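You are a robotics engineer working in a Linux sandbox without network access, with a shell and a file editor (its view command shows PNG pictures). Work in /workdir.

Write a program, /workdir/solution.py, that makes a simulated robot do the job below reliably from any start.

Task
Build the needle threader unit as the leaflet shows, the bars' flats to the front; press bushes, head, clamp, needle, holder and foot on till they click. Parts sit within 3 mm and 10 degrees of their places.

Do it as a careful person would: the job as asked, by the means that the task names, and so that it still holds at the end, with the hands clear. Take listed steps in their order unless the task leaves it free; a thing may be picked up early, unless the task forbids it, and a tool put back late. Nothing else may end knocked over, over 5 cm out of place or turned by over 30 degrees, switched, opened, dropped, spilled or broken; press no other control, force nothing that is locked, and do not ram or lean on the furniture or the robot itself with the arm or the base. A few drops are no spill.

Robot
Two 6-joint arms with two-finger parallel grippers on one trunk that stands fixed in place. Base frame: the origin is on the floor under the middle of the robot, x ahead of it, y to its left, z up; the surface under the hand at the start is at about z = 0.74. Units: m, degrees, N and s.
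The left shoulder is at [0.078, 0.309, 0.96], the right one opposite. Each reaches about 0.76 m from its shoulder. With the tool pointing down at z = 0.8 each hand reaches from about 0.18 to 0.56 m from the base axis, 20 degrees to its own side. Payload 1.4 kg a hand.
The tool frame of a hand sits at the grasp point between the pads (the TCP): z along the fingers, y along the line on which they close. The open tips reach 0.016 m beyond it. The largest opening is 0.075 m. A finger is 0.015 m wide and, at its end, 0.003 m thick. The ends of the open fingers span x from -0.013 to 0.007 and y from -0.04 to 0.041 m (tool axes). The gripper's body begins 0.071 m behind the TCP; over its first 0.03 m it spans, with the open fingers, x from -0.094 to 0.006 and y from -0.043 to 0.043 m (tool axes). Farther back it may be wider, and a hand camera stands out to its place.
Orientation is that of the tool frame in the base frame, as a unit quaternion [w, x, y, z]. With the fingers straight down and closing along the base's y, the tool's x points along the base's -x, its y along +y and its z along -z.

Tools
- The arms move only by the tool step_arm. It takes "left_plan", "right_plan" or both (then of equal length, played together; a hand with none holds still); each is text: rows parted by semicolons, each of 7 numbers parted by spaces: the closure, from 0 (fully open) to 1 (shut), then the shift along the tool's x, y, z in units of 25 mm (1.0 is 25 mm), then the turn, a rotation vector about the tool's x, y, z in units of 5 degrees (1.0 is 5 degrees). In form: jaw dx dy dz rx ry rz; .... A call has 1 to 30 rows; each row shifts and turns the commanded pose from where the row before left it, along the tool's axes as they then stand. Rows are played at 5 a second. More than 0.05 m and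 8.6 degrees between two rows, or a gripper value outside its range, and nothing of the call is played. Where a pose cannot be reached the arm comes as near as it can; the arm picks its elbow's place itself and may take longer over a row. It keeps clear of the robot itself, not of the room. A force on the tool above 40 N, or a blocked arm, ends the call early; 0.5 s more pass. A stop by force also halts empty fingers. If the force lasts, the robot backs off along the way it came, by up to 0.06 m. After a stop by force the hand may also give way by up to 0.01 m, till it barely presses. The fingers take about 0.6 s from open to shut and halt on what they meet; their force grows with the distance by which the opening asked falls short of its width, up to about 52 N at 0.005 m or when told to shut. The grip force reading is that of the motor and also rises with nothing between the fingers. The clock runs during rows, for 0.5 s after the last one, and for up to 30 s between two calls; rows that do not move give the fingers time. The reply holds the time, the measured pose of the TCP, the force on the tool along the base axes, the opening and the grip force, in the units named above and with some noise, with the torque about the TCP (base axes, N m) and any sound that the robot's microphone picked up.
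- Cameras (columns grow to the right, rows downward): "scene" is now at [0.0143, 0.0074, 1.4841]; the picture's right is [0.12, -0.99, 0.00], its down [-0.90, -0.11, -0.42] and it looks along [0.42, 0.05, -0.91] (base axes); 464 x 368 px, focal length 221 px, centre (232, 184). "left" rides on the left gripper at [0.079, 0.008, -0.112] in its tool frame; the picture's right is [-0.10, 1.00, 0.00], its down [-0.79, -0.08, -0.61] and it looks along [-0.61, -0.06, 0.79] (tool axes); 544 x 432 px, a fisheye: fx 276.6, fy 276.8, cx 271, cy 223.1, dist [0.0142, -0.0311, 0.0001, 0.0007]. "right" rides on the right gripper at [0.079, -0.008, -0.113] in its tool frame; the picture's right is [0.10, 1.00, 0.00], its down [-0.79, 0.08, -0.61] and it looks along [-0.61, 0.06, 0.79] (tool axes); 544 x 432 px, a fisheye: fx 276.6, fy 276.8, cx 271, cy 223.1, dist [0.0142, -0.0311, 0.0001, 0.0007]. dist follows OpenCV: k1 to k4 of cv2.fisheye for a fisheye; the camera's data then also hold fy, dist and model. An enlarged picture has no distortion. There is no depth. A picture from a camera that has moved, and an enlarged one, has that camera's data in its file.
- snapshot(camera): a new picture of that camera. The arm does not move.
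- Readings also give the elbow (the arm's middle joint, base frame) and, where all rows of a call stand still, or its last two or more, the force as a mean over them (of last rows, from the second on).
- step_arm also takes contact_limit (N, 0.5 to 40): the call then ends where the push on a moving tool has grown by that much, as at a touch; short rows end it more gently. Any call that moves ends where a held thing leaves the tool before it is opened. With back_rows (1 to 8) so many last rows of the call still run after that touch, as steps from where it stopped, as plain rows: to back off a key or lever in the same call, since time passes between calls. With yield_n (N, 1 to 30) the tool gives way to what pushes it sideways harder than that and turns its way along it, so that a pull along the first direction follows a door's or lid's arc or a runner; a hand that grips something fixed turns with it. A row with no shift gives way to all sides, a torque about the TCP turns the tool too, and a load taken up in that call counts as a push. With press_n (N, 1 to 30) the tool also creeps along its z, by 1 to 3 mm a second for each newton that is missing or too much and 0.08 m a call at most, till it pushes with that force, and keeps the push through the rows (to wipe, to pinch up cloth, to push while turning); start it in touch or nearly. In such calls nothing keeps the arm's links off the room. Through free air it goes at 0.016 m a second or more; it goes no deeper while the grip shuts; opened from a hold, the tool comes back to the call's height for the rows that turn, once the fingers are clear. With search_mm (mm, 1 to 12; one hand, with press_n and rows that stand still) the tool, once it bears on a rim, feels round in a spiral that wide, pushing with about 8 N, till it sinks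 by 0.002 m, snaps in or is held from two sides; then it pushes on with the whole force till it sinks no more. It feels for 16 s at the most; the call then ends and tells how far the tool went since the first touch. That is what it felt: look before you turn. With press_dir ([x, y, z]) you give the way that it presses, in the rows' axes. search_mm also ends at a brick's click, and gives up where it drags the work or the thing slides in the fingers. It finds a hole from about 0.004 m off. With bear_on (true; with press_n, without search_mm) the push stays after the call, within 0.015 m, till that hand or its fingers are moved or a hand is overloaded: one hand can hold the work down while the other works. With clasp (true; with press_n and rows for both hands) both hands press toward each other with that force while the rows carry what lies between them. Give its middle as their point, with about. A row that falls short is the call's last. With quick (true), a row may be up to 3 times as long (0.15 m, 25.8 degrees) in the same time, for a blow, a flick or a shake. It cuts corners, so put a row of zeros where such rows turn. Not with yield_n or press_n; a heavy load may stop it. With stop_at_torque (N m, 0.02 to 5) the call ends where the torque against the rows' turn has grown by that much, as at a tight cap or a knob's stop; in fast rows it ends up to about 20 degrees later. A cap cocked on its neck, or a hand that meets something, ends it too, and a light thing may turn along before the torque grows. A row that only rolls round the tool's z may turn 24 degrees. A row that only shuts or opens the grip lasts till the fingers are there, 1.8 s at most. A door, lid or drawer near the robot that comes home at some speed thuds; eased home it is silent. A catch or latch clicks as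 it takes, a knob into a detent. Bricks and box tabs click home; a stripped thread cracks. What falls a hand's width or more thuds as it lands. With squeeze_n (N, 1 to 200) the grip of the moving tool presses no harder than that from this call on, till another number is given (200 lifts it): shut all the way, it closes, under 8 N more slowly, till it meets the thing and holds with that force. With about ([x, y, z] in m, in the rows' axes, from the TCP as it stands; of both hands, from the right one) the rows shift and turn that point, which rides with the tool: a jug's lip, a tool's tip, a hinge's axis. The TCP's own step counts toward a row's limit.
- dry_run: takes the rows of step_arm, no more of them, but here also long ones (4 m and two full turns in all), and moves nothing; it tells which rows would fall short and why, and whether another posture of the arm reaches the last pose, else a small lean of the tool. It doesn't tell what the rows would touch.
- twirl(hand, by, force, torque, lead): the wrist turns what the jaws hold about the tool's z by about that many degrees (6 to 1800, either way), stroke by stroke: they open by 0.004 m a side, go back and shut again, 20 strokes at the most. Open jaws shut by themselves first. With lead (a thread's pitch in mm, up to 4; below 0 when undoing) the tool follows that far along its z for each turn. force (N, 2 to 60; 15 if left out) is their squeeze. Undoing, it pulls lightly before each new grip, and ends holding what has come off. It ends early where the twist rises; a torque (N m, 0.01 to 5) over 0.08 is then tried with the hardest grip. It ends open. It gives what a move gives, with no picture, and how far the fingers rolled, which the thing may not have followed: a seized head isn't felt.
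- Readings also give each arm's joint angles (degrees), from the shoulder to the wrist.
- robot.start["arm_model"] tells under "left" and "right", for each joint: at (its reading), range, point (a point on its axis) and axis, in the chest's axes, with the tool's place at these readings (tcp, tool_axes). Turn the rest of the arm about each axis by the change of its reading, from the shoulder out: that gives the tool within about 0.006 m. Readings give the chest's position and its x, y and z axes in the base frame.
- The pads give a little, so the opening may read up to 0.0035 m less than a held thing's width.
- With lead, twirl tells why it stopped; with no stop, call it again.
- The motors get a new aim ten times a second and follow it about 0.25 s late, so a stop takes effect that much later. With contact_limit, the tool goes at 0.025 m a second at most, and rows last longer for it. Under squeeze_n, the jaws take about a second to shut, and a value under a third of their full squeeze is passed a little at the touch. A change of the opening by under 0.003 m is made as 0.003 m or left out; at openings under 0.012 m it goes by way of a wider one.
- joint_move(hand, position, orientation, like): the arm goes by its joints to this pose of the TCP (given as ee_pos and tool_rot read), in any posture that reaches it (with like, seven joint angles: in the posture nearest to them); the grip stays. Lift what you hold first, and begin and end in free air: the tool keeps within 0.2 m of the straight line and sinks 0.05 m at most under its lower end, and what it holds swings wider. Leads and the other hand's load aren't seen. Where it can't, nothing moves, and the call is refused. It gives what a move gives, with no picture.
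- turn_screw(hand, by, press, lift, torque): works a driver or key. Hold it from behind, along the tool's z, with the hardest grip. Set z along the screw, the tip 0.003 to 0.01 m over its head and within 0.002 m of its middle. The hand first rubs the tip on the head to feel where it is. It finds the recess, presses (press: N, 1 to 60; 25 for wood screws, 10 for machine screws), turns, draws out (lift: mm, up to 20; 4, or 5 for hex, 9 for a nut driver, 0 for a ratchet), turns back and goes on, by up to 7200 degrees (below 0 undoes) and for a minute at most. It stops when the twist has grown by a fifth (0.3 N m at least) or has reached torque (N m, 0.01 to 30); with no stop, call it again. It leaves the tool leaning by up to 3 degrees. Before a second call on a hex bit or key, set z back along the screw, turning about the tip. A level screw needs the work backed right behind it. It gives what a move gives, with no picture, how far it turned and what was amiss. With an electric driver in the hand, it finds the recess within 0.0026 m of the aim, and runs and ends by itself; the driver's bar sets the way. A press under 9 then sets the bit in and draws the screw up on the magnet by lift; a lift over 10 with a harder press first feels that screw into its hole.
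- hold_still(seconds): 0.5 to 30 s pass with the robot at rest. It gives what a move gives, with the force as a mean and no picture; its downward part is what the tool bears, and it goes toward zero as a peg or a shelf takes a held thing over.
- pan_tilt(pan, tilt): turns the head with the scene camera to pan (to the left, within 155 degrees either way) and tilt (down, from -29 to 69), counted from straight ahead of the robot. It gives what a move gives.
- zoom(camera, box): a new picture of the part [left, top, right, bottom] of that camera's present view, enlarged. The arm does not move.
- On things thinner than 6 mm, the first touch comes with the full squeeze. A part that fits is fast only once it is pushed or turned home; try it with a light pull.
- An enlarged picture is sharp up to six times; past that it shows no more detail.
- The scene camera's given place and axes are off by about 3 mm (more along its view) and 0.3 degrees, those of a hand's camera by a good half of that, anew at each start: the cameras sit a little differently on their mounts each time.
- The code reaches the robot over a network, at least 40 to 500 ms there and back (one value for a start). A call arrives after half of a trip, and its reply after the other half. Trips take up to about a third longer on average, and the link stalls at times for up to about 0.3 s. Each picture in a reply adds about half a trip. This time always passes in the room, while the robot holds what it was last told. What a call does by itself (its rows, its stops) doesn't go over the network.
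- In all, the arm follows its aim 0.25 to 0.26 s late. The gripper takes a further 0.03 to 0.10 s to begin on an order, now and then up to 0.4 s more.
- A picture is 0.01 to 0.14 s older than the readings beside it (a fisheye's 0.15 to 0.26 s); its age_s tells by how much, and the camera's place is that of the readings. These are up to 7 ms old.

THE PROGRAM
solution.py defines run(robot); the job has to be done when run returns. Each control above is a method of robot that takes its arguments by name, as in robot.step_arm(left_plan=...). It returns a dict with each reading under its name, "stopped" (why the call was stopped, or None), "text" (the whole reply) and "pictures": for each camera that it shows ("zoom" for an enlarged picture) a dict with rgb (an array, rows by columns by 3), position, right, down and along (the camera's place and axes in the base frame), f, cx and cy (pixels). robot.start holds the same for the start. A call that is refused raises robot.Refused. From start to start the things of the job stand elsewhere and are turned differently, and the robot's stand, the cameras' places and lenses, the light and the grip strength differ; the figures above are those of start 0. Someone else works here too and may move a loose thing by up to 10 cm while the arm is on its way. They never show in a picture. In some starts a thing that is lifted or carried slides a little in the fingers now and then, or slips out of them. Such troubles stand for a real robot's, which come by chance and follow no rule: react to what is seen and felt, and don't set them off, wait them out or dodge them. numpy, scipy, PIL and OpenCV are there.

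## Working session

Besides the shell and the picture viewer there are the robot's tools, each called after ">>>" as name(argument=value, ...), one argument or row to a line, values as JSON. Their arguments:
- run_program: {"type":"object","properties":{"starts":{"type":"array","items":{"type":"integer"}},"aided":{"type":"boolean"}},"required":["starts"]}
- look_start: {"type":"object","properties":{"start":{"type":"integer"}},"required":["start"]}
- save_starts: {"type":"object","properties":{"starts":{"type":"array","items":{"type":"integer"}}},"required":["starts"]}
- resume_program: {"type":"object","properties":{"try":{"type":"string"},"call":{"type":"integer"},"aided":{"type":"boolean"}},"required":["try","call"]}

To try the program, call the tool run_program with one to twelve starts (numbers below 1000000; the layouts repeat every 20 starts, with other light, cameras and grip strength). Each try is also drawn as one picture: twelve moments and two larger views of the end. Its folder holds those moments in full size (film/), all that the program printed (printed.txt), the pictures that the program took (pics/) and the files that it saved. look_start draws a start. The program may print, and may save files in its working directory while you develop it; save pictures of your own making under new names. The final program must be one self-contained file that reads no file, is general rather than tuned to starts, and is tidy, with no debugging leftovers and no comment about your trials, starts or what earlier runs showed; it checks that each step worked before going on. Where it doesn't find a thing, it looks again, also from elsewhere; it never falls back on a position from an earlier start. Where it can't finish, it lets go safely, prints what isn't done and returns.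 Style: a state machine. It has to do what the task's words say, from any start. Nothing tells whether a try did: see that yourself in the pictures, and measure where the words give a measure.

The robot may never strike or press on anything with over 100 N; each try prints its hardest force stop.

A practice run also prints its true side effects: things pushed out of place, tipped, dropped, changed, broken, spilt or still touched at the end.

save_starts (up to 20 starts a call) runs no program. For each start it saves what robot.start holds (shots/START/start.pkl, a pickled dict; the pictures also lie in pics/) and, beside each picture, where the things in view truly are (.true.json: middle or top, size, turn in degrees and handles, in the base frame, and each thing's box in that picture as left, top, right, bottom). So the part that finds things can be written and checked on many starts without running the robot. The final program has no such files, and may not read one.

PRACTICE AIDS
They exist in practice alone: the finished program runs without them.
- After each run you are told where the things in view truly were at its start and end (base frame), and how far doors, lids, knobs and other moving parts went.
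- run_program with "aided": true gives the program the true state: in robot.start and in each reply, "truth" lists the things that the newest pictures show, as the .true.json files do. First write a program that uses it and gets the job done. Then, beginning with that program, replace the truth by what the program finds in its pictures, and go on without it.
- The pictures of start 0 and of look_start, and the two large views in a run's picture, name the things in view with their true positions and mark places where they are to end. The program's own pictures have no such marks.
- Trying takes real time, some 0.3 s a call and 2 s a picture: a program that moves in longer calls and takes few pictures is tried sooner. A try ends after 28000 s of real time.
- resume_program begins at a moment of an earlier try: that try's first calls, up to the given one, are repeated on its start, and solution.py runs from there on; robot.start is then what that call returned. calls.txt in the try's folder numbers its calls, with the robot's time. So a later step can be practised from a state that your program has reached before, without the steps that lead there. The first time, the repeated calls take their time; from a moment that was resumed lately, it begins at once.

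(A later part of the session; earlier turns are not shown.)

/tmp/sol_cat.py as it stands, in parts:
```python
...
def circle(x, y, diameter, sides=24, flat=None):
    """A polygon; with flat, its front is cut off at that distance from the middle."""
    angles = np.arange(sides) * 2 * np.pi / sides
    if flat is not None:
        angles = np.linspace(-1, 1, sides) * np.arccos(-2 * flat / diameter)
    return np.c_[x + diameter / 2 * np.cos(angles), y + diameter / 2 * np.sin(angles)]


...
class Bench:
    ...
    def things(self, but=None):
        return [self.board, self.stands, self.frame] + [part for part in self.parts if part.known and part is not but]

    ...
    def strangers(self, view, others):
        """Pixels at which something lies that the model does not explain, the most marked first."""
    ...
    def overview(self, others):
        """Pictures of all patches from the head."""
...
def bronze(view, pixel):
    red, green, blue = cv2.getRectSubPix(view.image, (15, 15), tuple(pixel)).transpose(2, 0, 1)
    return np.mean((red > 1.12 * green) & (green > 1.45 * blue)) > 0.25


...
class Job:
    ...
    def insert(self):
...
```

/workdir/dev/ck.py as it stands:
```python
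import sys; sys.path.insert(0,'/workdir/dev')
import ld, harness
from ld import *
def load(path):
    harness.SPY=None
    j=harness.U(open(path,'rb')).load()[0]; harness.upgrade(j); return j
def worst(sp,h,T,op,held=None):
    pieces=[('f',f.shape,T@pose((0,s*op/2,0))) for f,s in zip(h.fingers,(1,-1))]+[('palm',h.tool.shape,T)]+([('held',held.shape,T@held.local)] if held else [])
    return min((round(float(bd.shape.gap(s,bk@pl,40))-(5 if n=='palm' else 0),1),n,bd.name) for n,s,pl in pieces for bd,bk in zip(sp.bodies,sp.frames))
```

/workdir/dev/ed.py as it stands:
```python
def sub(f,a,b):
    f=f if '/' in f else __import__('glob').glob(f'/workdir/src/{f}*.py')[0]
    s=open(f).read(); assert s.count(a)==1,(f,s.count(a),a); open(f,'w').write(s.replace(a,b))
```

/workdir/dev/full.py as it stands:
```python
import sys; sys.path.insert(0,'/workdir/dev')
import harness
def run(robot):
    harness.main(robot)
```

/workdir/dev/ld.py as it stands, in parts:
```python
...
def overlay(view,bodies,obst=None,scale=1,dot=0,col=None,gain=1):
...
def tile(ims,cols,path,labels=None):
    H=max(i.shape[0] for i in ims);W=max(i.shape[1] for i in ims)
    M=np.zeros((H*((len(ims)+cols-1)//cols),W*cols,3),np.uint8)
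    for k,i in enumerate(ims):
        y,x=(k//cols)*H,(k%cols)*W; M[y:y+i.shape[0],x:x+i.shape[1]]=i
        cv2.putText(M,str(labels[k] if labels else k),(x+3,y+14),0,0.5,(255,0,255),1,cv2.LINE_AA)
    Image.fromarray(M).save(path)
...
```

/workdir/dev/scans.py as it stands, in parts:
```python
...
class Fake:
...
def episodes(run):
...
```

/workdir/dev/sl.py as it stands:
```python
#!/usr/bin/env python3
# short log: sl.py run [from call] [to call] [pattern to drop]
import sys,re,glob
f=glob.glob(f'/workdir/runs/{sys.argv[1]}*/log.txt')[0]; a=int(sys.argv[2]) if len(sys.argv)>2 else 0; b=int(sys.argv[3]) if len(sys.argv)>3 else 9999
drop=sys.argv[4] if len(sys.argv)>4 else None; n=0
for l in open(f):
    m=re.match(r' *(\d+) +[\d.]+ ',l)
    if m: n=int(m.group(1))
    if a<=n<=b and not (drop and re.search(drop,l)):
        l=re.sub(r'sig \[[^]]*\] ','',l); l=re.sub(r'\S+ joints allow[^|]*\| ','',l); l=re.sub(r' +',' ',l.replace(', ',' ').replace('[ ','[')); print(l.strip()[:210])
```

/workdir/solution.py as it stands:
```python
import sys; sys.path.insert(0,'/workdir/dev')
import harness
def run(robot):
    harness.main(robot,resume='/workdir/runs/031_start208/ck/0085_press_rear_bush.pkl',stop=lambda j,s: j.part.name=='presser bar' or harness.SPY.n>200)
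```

```bash
cd /workdir; python3 - <<'EOF'
import sys; sys.path.insert(0,'dev')
from ed import sub
sub('s3',"(*bar, *across), press=17","(*square, *across), press=17")
EOF
python3 dev/sl.py 031_start215 345 357 'nudge|alt|real|fit' | cut -c1-150; echo; python3 dev/sl.py 031_start200 194 203 'nudge|alt|real|fit' | cut -c1-150; echo; python3 dev/sl.py 031_start207 178 187 'nudge|alt|real|fit' | cut -c1-150
```

```text
346 648.1 settle [1.4 -1.2 1.3 -0.5 -0.4 -0.2] 2 -> [0.4 0.1 1. -0.2 0.3 1. ]
347 648.1 true return spring [0.6 0.3 -0.3] yaw -76/-76 tilt 1/1
348 649.8 settle [-0.1 -0. 1.5 -0.2 0.6 0.9] 1 -> [0. -0.5 0.7 -0.2 0.5 0.8]
348 649.8 ENGAGE return spring gap 8.9 off [0.39 0.22 51.21] tilt [-0.45 -0.18] yaw -75.8
349 651.3 push depth 44.8 xy [-1. 0.6] tilt [0.4 -0.7] M [0.01 0.01 -0.01] F [-2. 1.4 -0.5]
349 651.3 INSERT return spring gap 8.9 off [-1.02 0.71 44.81] tilt [0.37 -0.72] yaw -75.8
350 654.1 slide 15 miss [-1.25 -0.64 -0.23 -0.05 0.22 -0.09] F [-0.2 0. 0.9] gap 8.9
351 656.9 slide 15 miss [0.08 0.52 -0.09 -0.11 0.08 0.06] F [1.1 0.1 0.2] gap 8.9
352 659.7 slide 15 miss [-0.56 -0.11 -1.76 0. 0.25 -0.06] F [-0.5 1.2 2.8] gap 8.8
353 661.5 slide 3 miss [-0.37 0.2 -2.69 0.01 0.28 -0.01] F [-1.3 2.1 3.1] gap 8.8
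353 661.5 RELEASE return spring gap 8.8 off [0.43 -0.13 1.68] tilt [-0.28 0.01] yaw -75.0
354 662.9 !! step_arm None heard: pop
355 666.7 !! step_arm None heard: snap
355 666.7 slide 50 miss [0.13 1.04 -0.44 0.33 0.03 -0.05] F [0.8 -0.5 -1.1] gap 23.8
355 666.7 CHECK return spring
356 666.7 true return spring [0.1 0. 0.4] yaw -75/-77 tilt 0/1
356 666.7 CHOOSE return spring
356 666.7 PLAN oil ring
356 666.7 APPROACH oil ring right (30 35) (0 35) at [353. -130. 763.]

194 337.9 push depth 75.2 xy [-0.3 -0.1] tilt [0.4 0.6] M [-0.01 0.01 -0.01] F [-0.6 -0.4 -0.1]
194 337.9 INSERT needle bar gap 5.6 off [-0.25 -0.12 75.2 ] tilt [0.38 0.55] yaw -0.8
195 340.8 slide 15 miss [0.07 0.09 0.56 0.13 -0.13 0.1 ] F [0.5 0.8 0. ] gap 5.6
196 343.6 slide 15 miss [0.29 -0.21 0.44 0.3 -0.12 0.05] F [0.3 -0.2 0.3] gap 5.6
197 346.5 slide 15 miss [1.22 -0.63 1.47 0.3 -0.14 -0.02] F [-0.5 -1. 0.6] gap 5.6
198 349.4 slide 15 miss [0.53 0.44 1.06 0.35 -0.22 0.15] F [0. 0.2 -1.3] gap 5.6
199 352.1 !! step_arm None heard: pop
199 352.1 slide 13 miss [0.7 -0.75 -3.26 0.18 -0.03 -0.21] F [-1. 0.5 2.9] gap 5.6
200 354.1 slide 3 miss [0.39 0.1 -1.38 -0.01 0.06 -0.04] F [-1.8 -1.6 2. ] gap 5.6
200 354.1 RELEASE needle bar gap 5.6 off [-0.29 -0.08 0.39] tilt [-0.06 -0.01] yaw 0.0
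201 355.6 !! step_arm None heard: snap
202 358.7 slide 35 miss [3.78 -0.59 3.6 0.45 -0.55 -0.13] F [0.5 0.3 0.5] gap 20.6
202 358.7 CHECK needle bar
203 358.7 true needle bar [1.4 0.5 -0.7] yaw 0/-2 tilt 0/1
203 358.7 CHOOSE needle bar
203 358.7 PLAN shaft
203 358.7 APPROACH shaft left (-8 35) (-8 35) at [416. 134. 757.]

178 309.7 slide 15 miss [0.21 0.15 1.37 0.15 -0.11 -0.01] F [0.6 0.8 0. ] gap 5.5
179 312.5 slide 15 miss [0.81 0.01 0.09 0.18 -0.12 0. ] F [0.3 -0.1 0.6] gap 5.5
180 315.4 slide 15 miss [1.31 -0.49 1.23 0.27 -0.23 -0.08] F [-0.4 -0.2 0.9] gap 5.5
181 318.2 slide 15 miss [1.8 -0.58 1.05 0.37 -0.31 -0.14] F [0.5 -0.5 -0.4] gap 5.5
182 320.9 !! step_arm None heard: pop
182 320.9 slide 12 miss [1.21 -0.29 -2.56 0.25 -0.18 -0.07] F [-0.4 0.2 2.3] gap 5.5
183 322.7 slide 3 miss [1.52 -0.8 -1.82 0.29 -0.1 -0.11] F [-0.2 0.3 1.1] gap 5.5
184 324.6 slide 3 miss [1.06 -0.07 -1.4 0.17 -0.06 -0.03] F [-1.9 -0.5 2.1] gap 5.5
184 324.6 RELEASE needle bar gap 5.5 off [-1.17 -0.23 0.39] tilt [0.06 0.17] yaw 0.0
185 326.1 !! step_arm None heard: snap
186 329.3 slide 35 miss [0.71 -1.51 -1.28 -0.25 -0.05 -0.15] F [1.4 1. 0.8] gap 20.6
186 329.3 CHECK needle bar
187 329.3 true needle bar [0.4 0.6 -0.8] yaw 0/-1 tilt 0/1
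187 329.3 CHOOSE needle bar
187 329.3 PLAN shaft
187 329.3 APPROACH shaft left (-8 35) (-8 35) at [521. 145. 754.]
```

```bash
cd /workdir; cp dev/full.py solution.py; (OMP_NUM_THREADS=1 timeout 500 python3 dev/scans.py 031_start20 1 > /tmp/o1 2>&1 & OMP_NUM_THREADS=1 timeout 500 python3 dev/scans.py 031_start21 1 >/tmp/o2 2>&1; wait); cat /tmp/o1 /tmp/o2 | cut -c1-200
```

```text
200 0027_search_rear_bush 1s 0.47 447,-95,757/0; 0.4 448,88,757/0; 0.18 529,-117,749/74;
202 0027_search_rear_bush 1s 0.57 379,261,761/0; 0.49 583,282,747/0; 0.35 657,169,755/89; 0.16 210,210,755/90; 0.15 211,284,752/75;
203 0027_search_rear_bush 1s 0.47 421,54,751/0; 0.43 461,166,751/0; 0.25 202,252,743/74;
204 0028_search_rear_bush 1s 0.5 405,7,751/0; 0.42 551,356,751/0; 0.12 245,477,746/90;
206 0028_search_rear_bush 1s 0.55 370,-23,750/0; 0.36 162,518,742/75; 0.3 536,324,742/74;
207 0027_search_rear_bush 1s 0.57 290,63,754/0; 0.54 307,227,754/0; 0.23 214,-46,746/74; 0.23 213,303,746/74; 0.2 214,164,746/74;
208 0027_search_rear_bush 1s 0.54 396,77,755/0; 0.34 637,245,742/0; 0.11 564,-178,761/74;
213 0028_search_rear_bush 1s 0.5 410,6,753/0; 0.47 508,238,757/179; 0.22 183,431,745/74; 0.09 416,-72,761/89;
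215 0027_search_rear_bush 1s 0.57 370,-95,755/0; 0.3 488,-70,742/0;
217 0027_search_rear_bush 1s 0.59 206,-41,755/0; 0.53 395,121,755/0;
218 0028_search_rear_bush 1s 0.55 578,19,753/0; 0.54 327,67,753/0; 0.27 262,471,744/74; 0.12 239,460,747/90;
219 0029_search_rear_bush 1s 0.51 344,314,755/0; 0.42 624,350,741/0; 0.4 257,484,747/74; 0.24 660,310,749/90; 0.21 255,460,749/89;
```

>>> run_program(
  starts=[301,302,304,305,308,309,310,311,312,314,316,317],
  aided=true,
)

```text
start 301: the program ran to its end; ended at 1154 s after 665 calls; force stops 0; side effects: none; picture: runs/036_start301/film.png
truly, at the start (base frame, m): threader shaft middle [0.47, 0.24, 0.812], turned -90.0 degrees; needle bar middle [0.471, -0.03, 0.818], turned -90.0 degrees; presser bar middle [0.471, -0.095, 0.835], turned -90.0 degrees; oil ring middle [0.4, -0.03, 0.764], turned -90.0 degrees; presser spring middle [0.4, -0.095, 0.778], turned -90.0 degrees; presser collar middle [0.4, -0.16, 0.765], turned -90.0 degrees; return spring middle [0.47, 0.305, 0.772], turned -90.0 degrees; threader lever middle [0.4, 0.255, 0.766], turned -90.0 degrees; stop collar middle [0.4, 0.33, 0.765], turned -90.0 degrees; bronze bush middle [0.474, 0.376, 0.761], turned 26.0 degrees; bronze bush middle [0.496, 0.277, 0.761], turned 84.0 degrees; threader head middle [0.344, 0.236, 0.767], turned -90.0 degrees; needle clamp middle [0.34, -0.036, 0.77], turned -90.0 degrees; foot holder middle [0.338, -0.095, 0.771], turned -90.0 degrees; zigzag foot middle [0.335, -0.16, 0.765], turned -90.0 degrees; head frame middle [0.4, 0.105, 0.818], turned -90.0 degrees
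truly, at the end (base frame, m): threader shaft middle [0.392, 0.121, 0.838], turned -91.0 degrees; needle bar middle [0.399, 0.093, 0.844], turned -90.0 degrees; presser bar middle [0.417, 0.093, 0.861], turned -89.0 degrees; oil ring middle [0.398, 0.093, 0.861], turned -44.0 degrees; presser spring middle [0.417, 0.093, 0.874], turned -45.0 degrees; presser collar middle [0.417, 0.093, 0.895], turned -60.0 degrees; return spring middle [0.392, 0.121, 0.86], turned -180.0 degrees; threader lever middle [0.392, 0.136, 0.876], turned -91.0 degrees; stop collar middle [0.392, 0.122, 0.883], turned -134.0 degrees; bronze bush middle [0.417, 0.093, 0.849], turned -23.0 degrees; bronze bush middle [0.398, 0.093, 0.849], turned 36.0 degrees; threader head middle [0.396, 0.118, 0.893], turned -89.0 degrees; needle clamp middle [0.398, 0.087, 0.91], turned -89.0 degrees; machine needle middle [0.398, 0.093, 0.931], turned -89.0 degrees; foot holder middle [0.415, 0.093, 0.944], turned -91.0 degrees; zigzag foot middle [0.403, 0.093, 0.953], turned -91.0 degrees
All parts are fitted.

start 302: the program ran to its end; ended at 1530 s after 805 calls; force stops 0; side effects: none; picture: runs/036_start302/film.png
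truly, at the start (base frame, m): threader shaft middle [0.52, 0.19, 0.812], turned -90.0 degrees; needle bar middle [0.521, -0.08, 0.818], turned -90.0 degrees; presser bar middle [0.521, -0.145, 0.835], turned -90.0 degrees; oil ring middle [0.45, -0.08, 0.764], turned -90.0 degrees; presser spring middle [0.45, -0.145, 0.778], turned -90.0 degrees; presser collar middle [0.45, -0.21, 0.765], turned -90.0 degrees; return spring middle [0.52, 0.255, 0.772], turned -90.0 degrees; threader lever middle [0.45, 0.205, 0.766], turned -90.0 degrees; stop collar middle [0.45, 0.28, 0.765], turned -90.0 degrees; bronze bush middle [0.574, 0.284, 0.761], turned 59.0 degrees; bronze bush middle [0.379, 0.267, 0.761], turned -52.0 degrees; threader head middle [0.395, 0.186, 0.767], turned -90.0 degrees; needle clamp middle [0.39, -0.086, 0.77], turned -90.0 degrees; foot holder middle [0.388, -0.145, 0.771], turned -90.0 degrees; zigzag foot middle [0.385, -0.21, 0.765], turned -90.0 degrees; head frame middle [0.45, 0.055, 0.818], turned -90.0 degrees
truly, at the end (base frame, m): threader shaft middle [0.443, 0.071, 0.838], turned -92.0 degrees; needle bar middle [0.449, 0.043, 0.844], turned -94.0 degrees; presser bar middle [0.468, 0.043, 0.861], turned -89.0 degrees; oil ring middle [0.448, 0.043, 0.86], turned -103.0 degrees; presser spring middle [0.468, 0.043, 0.874], turned -45.0 degrees; return spring middle [0.442, 0.071, 0.86], turned 179.0 degrees; threader lever middle [0.442, 0.086, 0.876], turned -91.0 degrees; stop collar middle [0.442, 0.071, 0.883], turned -143.0 degrees; bronze bush middle [0.467, 0.043, 0.848], turned 32.0 degrees; bronze bush middle [0.448, 0.043, 0.848], turned -65.0 degrees; threader head middle [0.447, 0.068, 0.893], turned -89.0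 degrees; needle clamp middle [0.448, 0.036, 0.91], turned -90.0 degrees; machine needle middle [0.448, 0.043, 0.931], turned -90.0 degrees; foot holder middle [0.465, 0.043, 0.944], turned -89.0 degrees; zigzag foot middle [0.454, 0.043, 0.953], turned -89.0 degrees
All parts are fitted.

start 304: the program ran to its end; ended at 1123 s after 663 calls; force stops 0; side effects: none; picture: runs/036_start304/film.png
truly, at the start (base frame, m): threader shaft middle [0.57, 0.24, 0.812], turned -90.0 degrees; needle bar middle [0.571, -0.03, 0.818], turned -90.0 degrees; presser bar middle [0.571, -0.095, 0.835], turned -90.0 degrees; oil ring middle [0.5, -0.03, 0.764], turned -90.0 degrees; presser spring middle [0.5, -0.095, 0.778], turned -90.0 degrees; presser collar middle [0.5, -0.16, 0.765], turned -90.0 degrees; threader lever middle [0.5, 0.255, 0.766], turned -90.0 degrees; stop collar middle [0.5, 0.33, 0.765], turned -90.0 degrees; bronze bush middle [0.55, 0.357, 0.761], turned -161.0 degrees; bronze bush middle [0.403, 0.009, 0.761], turned -150.0 degrees; threader head middle [0.444, 0.236, 0.767], turned -90.0 degrees; needle clamp middle [0.44, -0.036, 0.77], turned -90.0 degrees; foot holder middle [0.438, -0.095, 0.771], turned -90.0 degrees; zigzag foot middle [0.435, -0.16, 0.765], turned -90.0 degrees
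truly, at the end (base frame, m): threader shaft middle [0.492, 0.121, 0.838], turned -90.0 degrees; needle bar middle [0.498, 0.093, 0.844], turned -90.0 degrees; presser bar middle [0.517, 0.093, 0.861], turned -90.0 degrees; oil ring middle [0.498, 0.093, 0.861], turned -44.0 degrees; presser spring middle [0.517, 0.093, 0.874], turned -44.0 degrees; presser collar middle [0.517, 0.093, 0.895], turned -41.0 degrees; return spring middle [0.491, 0.121, 0.86], turned -179.0 degrees; threader lever middle [0.492, 0.136, 0.876], turned -92.0 degrees; stop collar middle [0.491, 0.122, 0.883], turned -142.0 degrees; bronze bush middle [0.498, 0.093, 0.849], turned -171.0 degrees; bronze bush middle [0.517, 0.093, 0.849], turned -134.0 degrees; threader head middle [0.496, 0.118, 0.893], turned -89.0 degrees; needle clamp middle [0.498, 0.087, 0.91], turned -89.0 degrees; machine needle middle [0.498, 0.093, 0.931], turned -90.0 degrees; foot holder middle [0.514, 0.093, 0.944], turned -90.0 degrees; zigzag foot middle [0.502, 0.093, 0.953], turned -90.0 degrees
All parts are fitted.

start 305: the program ran to its end; ended at 224 s after 118 calls; force stops 0; side effects: none; picture: runs/036_start305/film.png
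truly, at the start (base frame, m): threader shaft middle [0.47, 0.14, 0.812], turned -90.0 degrees; needle bar middle [0.471, -0.13, 0.818], turned -90.0 degrees; presser bar middle [0.471, -0.195, 0.835], turned -90.0 degrees; oil ring middle [0.4, -0.13, 0.764], turned -90.0 degrees; presser spring middle [0.4, -0.195, 0.778], turned -90.0 degrees; presser collar middle [0.4, -0.26, 0.765], turned -90.0 degrees; return spring middle [0.47, 0.205, 0.772], turned -90.0 degrees; threader lever middle [0.4, 0.155, 0.766], turned -90.0 degrees; stop collar middle [0.4, 0.23, 0.765], turned -90.0 degrees; bronze bush middle [0.231, 0.145, 0.761], turned -23.0 degrees; bronze bush middle [0.523, 0.094, 0.761], turned 126.0 degrees; threader head middle [0.345, 0.136, 0.767], turned -90.0 degrees; needle clamp middle [0.34, -0.136, 0.77], turned -90.0 degrees; foot holder middle [0.338, -0.195, 0.771], turned -90.0 degrees; zigzag foot middle [0.335, -0.26, 0.765], turned -90.0 degrees; head frame middle [0.4, 0.005, 0.818], turned -90.0 degrees
truly, at the end (base frame, m): needle bar middle [0.471, -0.13, 0.818], turned -90.0 degrees; presser bar middle [0.471, -0.195, 0.835], turned -90.0 degrees; oil ring middle [0.4, -0.13, 0.764], turned -90.0 degrees; presser spring middle [0.4, -0.195, 0.778], turned -90.0 degrees; presser collar middle [0.4, -0.26, 0.765], turned -90.0 degrees; return spring middle [0.47, 0.205, 0.772], turned -90.0 degrees; threader lever middle [0.4, 0.155, 0.766], turned -90.0 degrees; stop collar middle [0.4, 0.23, 0.765], turned -90.0 degrees; bronze bush middle [0.231, 0.145, 0.761], turned -23.0 degrees; needle clamp middle [0.34, -0.136, 0.77], turned -90.0 degrees; machine needle middle [0.28, -0.13, 0.772], turned -90.0 degrees; foot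 holder middle [0.338, -0.195, 0.771], turned -90.0 degrees; zigzag foot middle [0.335, -0.26, 0.765], turned -90.0 degrees
Not done: rear bush, front bush, presser bar, needle bar, shaft, presser spring, return spring, oil ring, lever, presser collar, stop collar, head, clamp, needle, holder, foot

start 308: the program ran to its end; ended at 1440 s after 878 calls; force stops 0; side effects: none; picture: runs/036_start308/film.png
truly, at the start (base frame, m): threader shaft middle [0.57, 0.14, 0.812], turned -90.0 degrees; needle bar middle [0.571, -0.13, 0.818], turned -90.0 degrees; presser bar middle [0.571, -0.195, 0.835], turned -90.0 degrees; oil ring middle [0.5, -0.13, 0.764], turned -90.0 degrees; presser spring middle [0.5, -0.195, 0.778], turned -90.0 degrees; presser collar middle [0.5, -0.26, 0.765], turned -90.0 degrees; return spring middle [0.57, 0.205, 0.772], turned -90.0 degrees; threader lever middle [0.5, 0.155, 0.766], turned -90.0 degrees; bronze bush middle [0.635, 0.248, 0.748], turned 91.0 degrees; bronze bush middle [0.394, 0.079, 0.761], turned -95.0 degrees; threader head middle [0.444, 0.136, 0.767], turned -90.0 degrees; needle clamp middle [0.44, -0.136, 0.77], turned -90.0 degrees; foot holder middle [0.438, -0.195, 0.771], turned -90.0 degrees; zigzag foot middle [0.435, -0.26, 0.765], turned -90.0 degrees; head frame middle [0.5, 0.005, 0.818], turned -90.0 degrees; threader parts board middle [0.475, 0.005, 0.758], turned -90.0 degrees
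truly, at the end (base frame, m): threader shaft middle [0.493, 0.021, 0.838], turned -91.0 degrees; needle bar middle [0.499, -0.007, 0.844], turned -90.0 degrees; presser bar middle [0.517, -0.007, 0.861], turned -90.0 degrees; oil ring middle [0.498, -0.007, 0.861], turned -135.0 degrees; presser spring middle [0.517, -0.007, 0.874], turned -107.0 degrees; presser collar middle [0.517, -0.007, 0.895], turned -72.0 degrees; return spring middle [0.492, 0.022, 0.86], turned -167.0 degrees; threader lever middle [0.492, 0.036, 0.876], turned -92.0 degrees; stop collar middle [0.492, 0.022, 0.883], turned -134.0 degrees; bronze bush middle [0.498, -0.007, 0.849], turned 55.0 degrees; bronze bush middle [0.517, -0.007, 0.849], turned -109.0 degrees; threader head middle [0.497, 0.018, 0.893], turned -88.0 degrees; needle clamp middle [0.498, -0.013, 0.91], turned -90.0 degrees; machine needle middle [0.498, -0.007, 0.931], turned -90.0 degrees; foot holder middle [0.515, -0.007, 0.944], turned -90.0 degrees; zigzag foot middle [0.504, -0.007, 0.953], turned -90.0 degrees
All parts are fitted.

start 309: the program ran to its end; ended at 1268 s after 640 calls; force stops 0; side effects: none; picture: runs/036_start309/film.png
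truly, at the start (base frame, m): threader shaft middle [0.42, 0.09, 0.812], turned -90.0 degrees; needle bar middle [0.421, -0.18, 0.818], turned -90.0 degrees; presser bar middle [0.421, -0.245, 0.835], turned -90.0 degrees; oil ring middle [0.35, -0.18, 0.764], turned -90.0 degrees; presser spring middle [0.35, -0.245, 0.778], turned -90.0 degrees; presser collar middle [0.35, -0.31, 0.765], turned -90.0 degrees; return spring middle [0.42, 0.155, 0.772], turned -90.0 degrees; threader lever middle [0.35, 0.105, 0.766], turned -90.0 degrees; stop collar middle [0.35, 0.18, 0.765], turned -90.0 degrees; bronze bush middle [0.237, -0.256, 0.761], turned 116.0 degrees; bronze bush middle [0.267, 0.009, 0.761], turned -131.0 degrees; threader head middle [0.295, 0.086, 0.767], turned -90.0 degrees; needle clamp middle [0.29, -0.186, 0.77], turned -90.0 degrees; foot holder middle [0.288, -0.245, 0.771], turned -90.0 degrees; zigzag foot middle [0.285, -0.31, 0.765], turned -90.0 degrees; head frame middle [0.35, -0.045, 0.818], turned -90.0 degrees
truly, at the end (base frame, m): threader shaft middle [0.342, -0.029, 0.838], turned -90.0 degrees; needle bar middle [0.349, -0.057, 0.844], turned -91.0 degrees; presser bar middle [0.367, -0.057, 0.861], turned -90.0 degrees; oil ring middle [0.348, -0.057, 0.861], turned -104.0 degrees; presser spring middle [0.367, -0.057, 0.874], turned -75.0 degrees; presser collar middle [0.367, -0.057, 0.895], turned -75.0 degrees; return spring middle [0.342, -0.029, 0.86], turned -164.0 degrees; threader lever middle [0.342, -0.014, 0.876], turned -90.0 degrees; stop collar middle [0.342, -0.029, 0.883], turned -141.0 degrees; bronze bush middle [0.348, -0.057, 0.849], turned 58.0 degrees; bronze bush middle [0.367, -0.057, 0.849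], turned -145.0 degrees; threader head middle [0.347, -0.032, 0.893], turned -90.0 degrees; needle clamp middle [0.348, -0.064, 0.91], turned -90.0 degrees; machine needle middle [0.348, -0.057, 0.931], turned -90.0 degrees; foot holder middle [0.364, -0.057, 0.944], turned -90.0 degrees; zigzag foot middle [0.353, -0.057, 0.953], turned -90.0 degrees
All parts are fitted.

start 310: the program ran to its end; ended at 1448 s after 717 calls; force stops 0; side effects: none; picture: runs/036_start310/film.png
truly, at the start (base frame, m): threader shaft middle [0.52, 0.24, 0.812], turned -90.0 degrees; needle bar middle [0.521, -0.03, 0.818], turned -90.0 degrees; presser bar middle [0.521, -0.095, 0.835], turned -90.0 degrees; oil ring middle [0.45, -0.03, 0.764], turned -90.0 degrees; presser spring middle [0.45, -0.095, 0.778], turned -90.0 degrees; presser collar middle [0.45, -0.16, 0.765], turned -90.0 degrees; return spring middle [0.52, 0.305, 0.772], turned -90.0 degrees; threader lever middle [0.45, 0.255, 0.766], turned -90.0 degrees; stop collar middle [0.45, 0.33, 0.765], turned -90.0 degrees; bronze bush middle [0.313, 0.177, 0.761], turned -65.0 degrees; bronze bush middle [0.295, 0.333, 0.761], turned 6.0 degrees; threader head middle [0.394, 0.236, 0.767], turned -90.0 degrees; needle clamp middle [0.39, -0.036, 0.77], turned -90.0 degrees; foot holder middle [0.388, -0.095, 0.771], turned -90.0 degrees; zigzag foot middle [0.385, -0.16, 0.765], turned -90.0 degrees; head frame middle [0.45, 0.105, 0.818], turned -90.0 degrees
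truly, at the end (base frame, m): threader shaft middle [0.442, 0.121, 0.838], turned -89.0 degrees; needle bar middle [0.449, 0.093, 0.844], turned -91.0 degrees; presser bar middle [0.467, 0.093, 0.861], turned -91.0 degrees; oil ring middle [0.448, 0.093, 0.86], turned -45.0 degrees; presser spring middle [0.467, 0.093, 0.874], turned -44.0 degrees; presser collar middle [0.467, 0.093, 0.895], turned -29.0 degrees; return spring middle [0.442, 0.121, 0.86], turned -180.0 degrees; threader lever middle [0.442, 0.136, 0.876], turned -90.0 degrees; stop collar middle [0.442, 0.122, 0.883], turned -147.0 degrees; bronze bush middle [0.467, 0.093, 0.849], turned -68.0 degrees; bronze bush middle [0.448, 0.093, 0.848], turned 6.0 degrees; threader head middle [0.447, 0.118, 0.893], turned -89.0 degrees; needle clamp middle [0.448, 0.086, 0.91], turned -90.0 degrees; machine needle middle [0.448, 0.093, 0.931], turned -90.0 degrees; foot holder middle [0.464, 0.093, 0.944], turned -92.0 degrees; zigzag foot middle [0.452, 0.094, 0.952], turned -93.0 degrees
All parts are fitted.

start 311: the program ran to its end; ended at 1215 s after 653 calls; force stops 0; side effects: none; picture: runs/036_start311/film.png
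truly, at the start (base frame, m): threader shaft middle [0.42, 0.29, 0.812], turned -90.0 degrees; needle bar middle [0.421, 0.02, 0.818], turned -90.0 degrees; presser bar middle [0.421, -0.045, 0.835], turned -90.0 degrees; oil ring middle [0.35, 0.02, 0.764], turned -90.0 degrees; presser spring middle [0.35, -0.045, 0.778], turned -90.0 degrees; presser collar middle [0.35, -0.11, 0.765], turned -90.0 degrees; return spring middle [0.42, 0.355, 0.772], turned -90.0 degrees; threader lever middle [0.35, 0.305, 0.766], turned -90.0 degrees; stop collar middle [0.35, 0.38, 0.765], turned -90.0 degrees; bronze bush middle [0.386, 0.278, 0.761], turned 62.0 degrees; bronze bush middle [0.231, 0.145, 0.761], turned -18.0 degrees; threader head middle [0.295, 0.286, 0.767], turned -90.0 degrees; needle clamp middle [0.29, 0.014, 0.77], turned -90.0 degrees; foot holder middle [0.288, -0.045, 0.771], turned -90.0 degrees; zigzag foot middle [0.285, -0.11, 0.765], turned -90.0 degrees; head frame middle [0.35, 0.155, 0.818], turned -90.0 degrees
truly, at the end (base frame, m): threader shaft middle [0.342, 0.171, 0.838], turned -91.0 degrees; needle bar middle [0.349, 0.143, 0.844], turned -91.0 degrees; presser bar middle [0.367, 0.143, 0.861], turned -89.0 degrees; oil ring middle [0.348, 0.143, 0.861], turned -44.0 degrees; presser spring middle [0.367, 0.143, 0.874], turned -60.0 degrees; presser collar middle [0.367, 0.143, 0.895], turned -75.0 degrees; return spring middle [0.342, 0.171, 0.86], turned 165.0 degrees; threader lever middle [0.342, 0.186, 0.876], turned -92.0 degrees; stop collar middle [0.341, 0.171, 0.883], turned -152.0 degrees; bronze bush middle [0.348, 0.143, 0.849], turned 29.0 degrees; bronze bush middle [0.367, 0.143, 0.849], turned 31.0 degrees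; threader head middle [0.346, 0.168, 0.893], turned -89.0 degrees; needle clamp middle [0.348, 0.137, 0.91], turned -90.0 degrees; machine needle middle [0.348, 0.143, 0.931], turned -90.0 degrees; foot holder middle [0.364, 0.143, 0.944], turned -91.0 degrees; zigzag foot middle [0.353, 0.143, 0.953], turned -91.0 degrees
All parts are fitted.

start 312: the program ran to its end; ended at 1233 s after 682 calls; force stops 0; side effects: none; picture: runs/036_start312/film.png
truly, at the start (base frame, m): threader shaft middle [0.52, 0.14, 0.812], turned -90.0 degrees; needle bar middle [0.521, -0.13, 0.818], turned -90.0 degrees; presser bar middle [0.521, -0.195, 0.835], turned -90.0 degrees; oil ring middle [0.45, -0.13, 0.764], turned -90.0 degrees; presser spring middle [0.45, -0.195, 0.778], turned -90.0 degrees; presser collar middle [0.45, -0.26, 0.765], turned -90.0 degrees; return spring middle [0.52, 0.205, 0.772], turned -90.0 degrees; threader lever middle [0.45, 0.155, 0.766], turned -90.0 degrees; stop collar middle [0.45, 0.23, 0.765], turned -90.0 degrees; bronze bush middle [0.292, 0.009, 0.761], turned 31.0 degrees; threader head middle [0.394, 0.136, 0.767], turned -90.0 degrees; needle clamp middle [0.39, -0.136, 0.77], turned -90.0 degrees; foot holder middle [0.388, -0.195, 0.771], turned -90.0 degrees; zigzag foot middle [0.385, -0.26, 0.765], turned -90.0 degrees; head frame middle [0.45, 0.005, 0.818], turned -90.0 degrees; threader parts board middle [0.425, 0.005, 0.758], turned -90.0 degrees
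truly, at the end (base frame, m): threader shaft middle [0.442, 0.021, 0.838], turned -89.0 degrees; needle bar middle [0.449, -0.007, 0.844], turned -91.0 degrees; presser bar middle [0.467, -0.007, 0.861], turned -91.0 degrees; oil ring middle [0.448, -0.007, 0.861], turned -105.0 degrees; presser spring middle [0.467, -0.007, 0.874], turned -105.0 degrees; presser collar middle [0.467, -0.007, 0.895], turned -77.0 degrees; return spring middle [0.442, 0.022, 0.86], turned -167.0 degrees; threader lever middle [0.442, 0.036, 0.876], turned -92.0 degrees; stop collar middle [0.442, 0.022, 0.883], turned -123.0 degrees; bronze bush middle [0.448, -0.007, 0.849], turned -13.0 degrees; bronze bush middle [0.467, -0.007, 0.849], turned 19.0 degrees; threader head middle [0.447, 0.018, 0.893], turned -85.0 degrees; needle clamp middle [0.448, -0.014, 0.91], turned -92.0 degrees; machine needle middle [0.448, -0.007, 0.931], turned -90.0 degrees; foot holder middle [0.465, -0.007, 0.944], turned -90.0 degrees; zigzag foot middle [0.453, -0.007, 0.953], turned -90.0 degrees
All parts are fitted.

start 314: the program ran to its end; ended at 1272 s after 646 calls; force stops 0; side effects: none; picture: runs/036_start314/film.png
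truly, at the start (base frame, m): threader shaft middle [0.47, 0.29, 0.812], turned -90.0 degrees; needle bar middle [0.471, 0.02, 0.818], turned -90.0 degrees; presser bar middle [0.471, -0.045, 0.835], turned -90.0 degrees; oil ring middle [0.4, 0.02, 0.764], turned -90.0 degrees; presser spring middle [0.4, -0.045, 0.778], turned -90.0 degrees; presser collar middle [0.4, -0.11, 0.765], turned -90.0 degrees; return spring middle [0.47, 0.355, 0.772], turned -90.0 degrees; threader lever middle [0.4, 0.305, 0.766], turned -90.0 degrees; stop collar middle [0.4, 0.38, 0.765], turned -90.0 degrees; bronze bush middle [0.312, 0.349, 0.761], turned -128.0 degrees; bronze bush middle [0.305, 0.387, 0.761], turned 135.0 degrees; threader head middle [0.345, 0.286, 0.767], turned -90.0 degrees; needle clamp middle [0.34, 0.014, 0.77], turned -90.0 degrees; foot holder middle [0.338, -0.045, 0.771], turned -90.0 degrees; zigzag foot middle [0.335, -0.11, 0.765], turned -90.0 degrees; head frame middle [0.4, 0.155, 0.818], turned -90.0 degrees
truly, at the end (base frame, m): threader shaft middle [0.392, 0.171, 0.838], turned -89.0 degrees; needle bar middle [0.399, 0.143, 0.844], turned -90.0 degrees; presser bar middle [0.417, 0.143, 0.861], turned -89.0 degrees; oil ring middle [0.398, 0.143, 0.861], turned -61.0 degrees; presser spring middle [0.417, 0.143, 0.874], turned -61.0 degrees; presser collar middle [0.417, 0.143, 0.895], turned -97.0 degrees; return spring middle [0.391, 0.171, 0.86], turned 163.0 degrees; threader lever middle [0.392, 0.186, 0.876], turned -92.0 degrees; stop collar middle [0.391, 0.172, 0.883], turned -147.0 degrees; bronze bush middle [0.417, 0.143, 0.849], turned -160.0 degrees; bronze bush middle [0.398, 0.143, 0.849], turned 89.0 degrees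; threader head middle [0.396, 0.168, 0.893], turned -88.0 degrees; needle clamp middle [0.398, 0.137, 0.91], turned -90.0 degrees; machine needle middle [0.398, 0.143, 0.931], turned -89.0 degrees; foot holder middle [0.415, 0.143, 0.944], turned -91.0 degrees; zigzag foot middle [0.403, 0.143, 0.953], turned -90.0 degrees
All parts are fitted.

start 316: the program ran to its end; ended at 1692 s after 917 calls; force stops 1, the hardest at 40 N; side effects: none; picture: runs/036_start316/film.png
truly, at the start (base frame, m): threader shaft middle [0.47, 0.09, 0.812], turned -90.0 degrees; needle bar middle [0.471, -0.18, 0.818], turned -90.0 degrees; presser bar middle [0.471, -0.245, 0.835], turned -90.0 degrees; oil ring middle [0.4, -0.18, 0.764], turned -90.0 degrees; presser spring middle [0.4, -0.245, 0.778], turned -90.0 degrees; presser collar middle [0.4, -0.31, 0.765], turned -90.0 degrees; return spring middle [0.47, 0.155, 0.772], turned -90.0 degrees; threader lever middle [0.4, 0.105, 0.766], turned -90.0 degrees; stop collar middle [0.4, 0.18, 0.765], turned -90.0 degrees; bronze bush middle [0.498, 0.019, 0.761], turned -63.0 degrees; bronze bush middle [0.291, -0.102, 0.761], turned -47.0 degrees; threader head middle [0.345, 0.086, 0.767], turned -90.0 degrees; needle clamp middle [0.34, -0.186, 0.77], turned -90.0 degrees; foot holder middle [0.338, -0.245, 0.771], turned -90.0 degrees; zigzag foot middle [0.335, -0.31, 0.765], turned -90.0 degrees; head frame middle [0.4, -0.045, 0.818], turned -90.0 degrees
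truly, at the end (base frame, m): threader shaft middle [0.393, -0.029, 0.838], turned -90.0 degrees; needle bar middle [0.399, -0.057, 0.844], turned -90.0 degrees; presser bar middle [0.418, -0.057, 0.861], turned -90.0 degrees; oil ring middle [0.399, -0.057, 0.861], turned -105.0 degrees; presser spring middle [0.418, -0.057, 0.874], turned -105.0 degrees; presser collar middle [0.418, -0.057, 0.895], turned -74.0 degrees; return spring middle [0.393, -0.029, 0.86], turned -162.0 degrees; threader lever middle [0.392, -0.014, 0.876], turned -89.0 degrees; stop collar middle [0.393, -0.028, 0.883], turned -127.0 degrees; bronze bush middle [0.399, -0.057, 0.849], turned -77.0 degrees; bronze bush middle [0.418, -0.057, 0.849], turned -59.0 degrees; threader head middle [0.397, -0.032, 0.893], turned -92.0 degrees; needle clamp middle [0.398, -0.064, 0.91], turned -90.0 degrees; machine needle middle [0.399, -0.057, 0.931], turned -90.0 degrees; foot holder middle [0.415, -0.057, 0.944], turned -90.0 degrees; zigzag foot middle [0.404, -0.057, 0.953], turned -90.0 degrees
the push on the front bush ended: stopped in row 8 (left hand): the force on the tool passed its limit at 40 N (the readings are from after the stop); the commanded pose is now the measured one
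All parts are fitted.

start 317: the program ran to its end; ended at 1258 s after 630 calls; force stops 0; side effects: none; picture: runs/036_start317/film.png
truly, at the start (base frame, m): threader shaft middle [0.42, 0.09, 0.812], turned -90.0 degrees; needle bar middle [0.421, -0.18, 0.818], turned -90.0 degrees; presser bar middle [0.421, -0.245, 0.835], turned -90.0 degrees; oil ring middle [0.35, -0.18, 0.764], turned -90.0 degrees; presser spring middle [0.35, -0.245, 0.778], turned -90.0 degrees; presser collar middle [0.35, -0.31, 0.765], turned -90.0 degrees; return spring middle [0.42, 0.155, 0.772], turned -90.0 degrees; threader lever middle [0.35, 0.105, 0.766], turned -90.0 degrees; stop collar middle [0.35, 0.18, 0.765], turned -90.0 degrees; bronze bush middle [0.399, 0.119, 0.761], turned 164.0 degrees; bronze bush middle [0.21, -0.044, 0.761], turned 79.0 degrees; threader head middle [0.294, 0.086, 0.767], turned -90.0 degrees; needle clamp middle [0.29, -0.186, 0.77], turned -90.0 degrees; foot holder middle [0.288, -0.245, 0.771], turned -90.0 degrees; zigzag foot middle [0.285, -0.31, 0.765], turned -90.0 degrees; head frame middle [0.35, -0.045, 0.818], turned -90.0 degrees
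truly, at the end (base frame, m): threader shaft middle [0.342, -0.029, 0.838], turned -89.0 degrees; needle bar middle [0.349, -0.057, 0.844], turned -90.0 degrees; presser bar middle [0.367, -0.057, 0.861], turned -91.0 degrees; oil ring middle [0.348, -0.057, 0.861], turned -120.0 degrees; presser spring middle [0.367, -0.057, 0.874], turned -76.0 degrees; presser collar middle [0.367, -0.057, 0.895], turned -135.0 degrees; return spring middle [0.342, -0.029, 0.86], turned -150.0 degrees; threader lever middle [0.342, -0.014, 0.875], turned -91.0 degrees; stop collar middle [0.341, -0.028, 0.883], turned -107.0 degrees; bronze bush middle [0.367, -0.057, 0.849], turned 138.0 degrees; bronze bush middle [0.348, -0.057, 0.849], turned -59.0 degrees; threader head middle [0.346, -0.032, 0.893], turned -90.0 degrees; needle clamp middle [0.348, -0.064, 0.91], turned -90.0 degrees; machine needle middle [0.348, -0.057, 0.931], turned -89.0 degrees; foot holder middle [0.365, -0.057, 0.944], turned -90.0 degrees; zigzag foot middle [0.353, -0.057, 0.953], turned -90.0 degrees
All parts are fitted.
```

```bash
cd /workdir; python3 dev/summ.py 036 short | cut -c1-230; python3 dev/sl.py 036_start305 26 120 'nudge|alt|real|settle|slide' | cut -c1-170 | head -50; grep "true presser collar\|MOVED presser collar" runs/036_start302/log.txt | tail -2
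```

```text
036_start301 calls 665 real 1861
   489 needle       l-90>-90/25  c95 n24  w w w back_off@529 w w w back_off@544 w w w back_off@559 w w w w <snap>
036_start302 calls 805 real 2207
    90 front bush   l-1>-15/25 l-15>-15/25  c69 n19  rel@156 <snap>
   673 holder       l0>0/40  c52 n12  w w w back_off@701 w w w <snap>
   725 foot         r0>0/45 l0>0/35  c78 n23  <snap> rel@800
036_start304 calls 663 real 1776
    28 rear bush    l-45>-30/25 l-15>-15/25  c71 n13  w <snap> rel@96
   607 foot         l0>0/50 l0>0/35  c54 n6  w <snap> rel@658
036_start305 calls 118 real 324
    27 rear bush    r66>41/4 l-5>25/20 r66>88/36  c91 n0  miss_part@35 miss_part@43 miss_part@65 miss_part@82 miss_part@103 miss_part@117
036_start308 calls 878 real 2243
   364 oil ring     r30>30/45  c37 n7  <pop> <snap> w w w
   607 clamp        r0>0/40  c140 n81  w w w back_off@644 w w w back_off@686 w w <snap>
036_start309 calls 640 real 1938
   226 presser spri r15>30/16  c36 n9  low@239
   483 clamp        r0>0/8  c50 n10  w w w back_off@515 <snap>
036_start310 calls 717 real 2142
   165 needle bar   l-16>-16/40  c40 n12  <pop> <snap>
   622 foot         l0>0/40 l0>0/30  c93 n45  w w w <snap> rel@712
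036_start311 calls 653 real 1815
    68 front bush   l15>-15/30 l-15>-15/20  c59 n11  <snap> rel@124
   232 presser spri l-45>-15/12  c37 n9  low@243
036_start312 calls 682 real 1887
   617 foot         r0>0/40 r0>0/40  c63 n15  w w w <snap> rel@677
036_start314 calls 646 real 1826
    77 front bush   l30>-15/20 l-15>-15/20  c60 n12  <snap> rel@134
036_start316 calls 917 real 2543
    67 front bush   l0>-15/25 r15>15/20  c180 n38  w w w back_off@111 back_off@139 w w w back_off@163 w w w back_off@186 w w w w <pop> <snap> <snap> rel@244
   284 needle bar   r16>16/40 r0>0/40  c166 n55  w w w back_off@319 w w w back_off@334 w w w back_off@350 w w w back_off@370 w w w back_off@391 search@411 rel@447
   782 needle       r90>90/25  c52 n13  w w w back_off@813 <snap>
036_start317 calls 630 real 1933
    75 front bush   r135>0/40  c58 n8  search@75 w <snap>
   427 head         r90>90/20  c53 n9  w w w back_off@456 w w w <snap>
26 46.2 fit W all 0.62/2141 right [-0.9 0.5 0.4 -0.1 -0.6 -0.1]
27 52.6 CHOOSE
27 52.6 SEARCH rear bush
35 54.0 PLAN rear bush
35 54.0 MISS_PART rear bush
35 54.0 SEARCH rear bush
43 74.0 PLAN rear bush
43 74.0 MISS_PART rear bush
43 74.0 SEARCH rear bush
53 91.3 fit W all 0.62/2186 left [0.1 1.2 -0.3 0.0 0.2 -0.3]
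58 91.3 PLAN rear bush
58 91.3 APPROACH rear bush right (66 38) (41 4) at [558. 83. 745.]
64 120.1 fit W all 0.52/772 right [0.0 1.4 7.4 -1.6 0.4 0.2]
64 120.1 MOVED rear bush [-27.2 7.4 14.5] yaw 216/100 tilt 2/74 [523. 94. 762.]
64 120.1 MOVED front bush [70.1 -0.7 14. ] yaw 67/120 tilt 0/77 [231. 145. 761.]
64 120.1 IDENTIFY rear bush
65 120.1 fit Z all 0.40/101 right [0.1 -0.0 0.0 0.0 -0.0 0.1]
65 120.1 true rear bush [-27.2 7.4 14.5] yaw 216/100 tilt 2/74
65 120.1 MISS_PART rear bush
65 120.1 SEARCH rear bush
77 146.2 fit W all 0.61/2181 left [-0.3 0.5 0.2 -0.1 -0.0 -0.1]
82 146.2 PLAN rear bush
82 146.2 MISS_PART rear bush
82 146.2 SEARCH rear bush
93 174.6 fit W all 0.60/2147 left [0.2 -0.5 -0.1 0.0 0.0 0.1]
98 174.6 PLAN rear bush
98 174.6 APPROACH rear bush left (-5 32) (25 20) at [158. 133. 748.]
102 189.9 fit W all 0.80/382 left [-4.0 0.7 -2.9 -0.8 -0.4 -0.2]
102 189.9 MOVED rear bush [72.3 3.7 13.1] yaw 67/-3 tilt 0/90 [231. 145. 761.]
102 189.9 IDENTIFY rear bush
103 189.9 MISS_PART rear bush
103 189.9 SEARCH rear bush
112 198.9 PLAN rear bush
112 198.9 APPROACH rear bush right (66 24) (88 36) at [538. -240. 761.]
116 215.6 fit W all 0.55/1504 right [1.1 2.1 -2.7 0.2 -0.4 0.4]
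116 215.6 MOVED rear bush [-18.2 325.9 0. ] yaw 216/-26 tilt 0/90 [523. 94. 761.]
116 215.6 MOVED front bush [-71.8 -50.2 13.2] yaw 216/10 tilt 0/90 [523. 94. 761.]
116 215.6 IDENTIFY rear bush
117 215.6 fit Z all 0.93/83 right [0.1 0.3 0.3 -0.1 0.0 0.0]
117 215.6 true rear bush [-310.2 376.9 0. ] yaw 67/-26 tilt 0/90
117 215.6 MISS_PART rear bush
117 215.6 SEARCH rear bush
117 215.6 FINISH rear bush
118 223.6 REPORT rear bush
 482  919.5       true presser collar [-0.1  0.  -0.4] yaw 15/15 tilt 0/0 
 501  954.9       true presser collar [ 0.5  0.4 -0.1] yaw 15/15 tilt 0/0 
```

```bash
cd /workdir; python3 dev/scans.py 036_start305 2 | cut -c1-220; cat > /tmp/v.py <<'EOF'
import sys; sys.path.insert(0,'/workdir/dev')
from scans import *
run='/workdir/runs/036_start305'
ck,files=list(episodes(run))[0]
j=load(ck); b=j.bench; b.robot=Fake(files); views=b.overview([])
ims=[]
for v in views:
    im=overlay(v,b.things(),b.things()+[b.plate],dot=0.6)
    for p in b.strangers(v,[])[:12]: cv2.circle(im,tuple(int(x) for x in p),14,(0,0,255) if bronze(v,p) else (255,255,0),1)
    ims.append(im)
tile(ims,3,'/tmp/a.png')
EOF
python3 /tmp/v.py
```

```text
305 0027_search_rear_bush 1s 0.61 235,148,740/0; 0.28 595,153,748/89; 0.23 565,84,748/89; 0.15 538,95,748/89;
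305 0035_search_rear_bush 1s 0.59 235,148,740/0; 0.32 595,153,748/89; 0.24 544,-224,748/89; 0.2 564,77,745/74;
```

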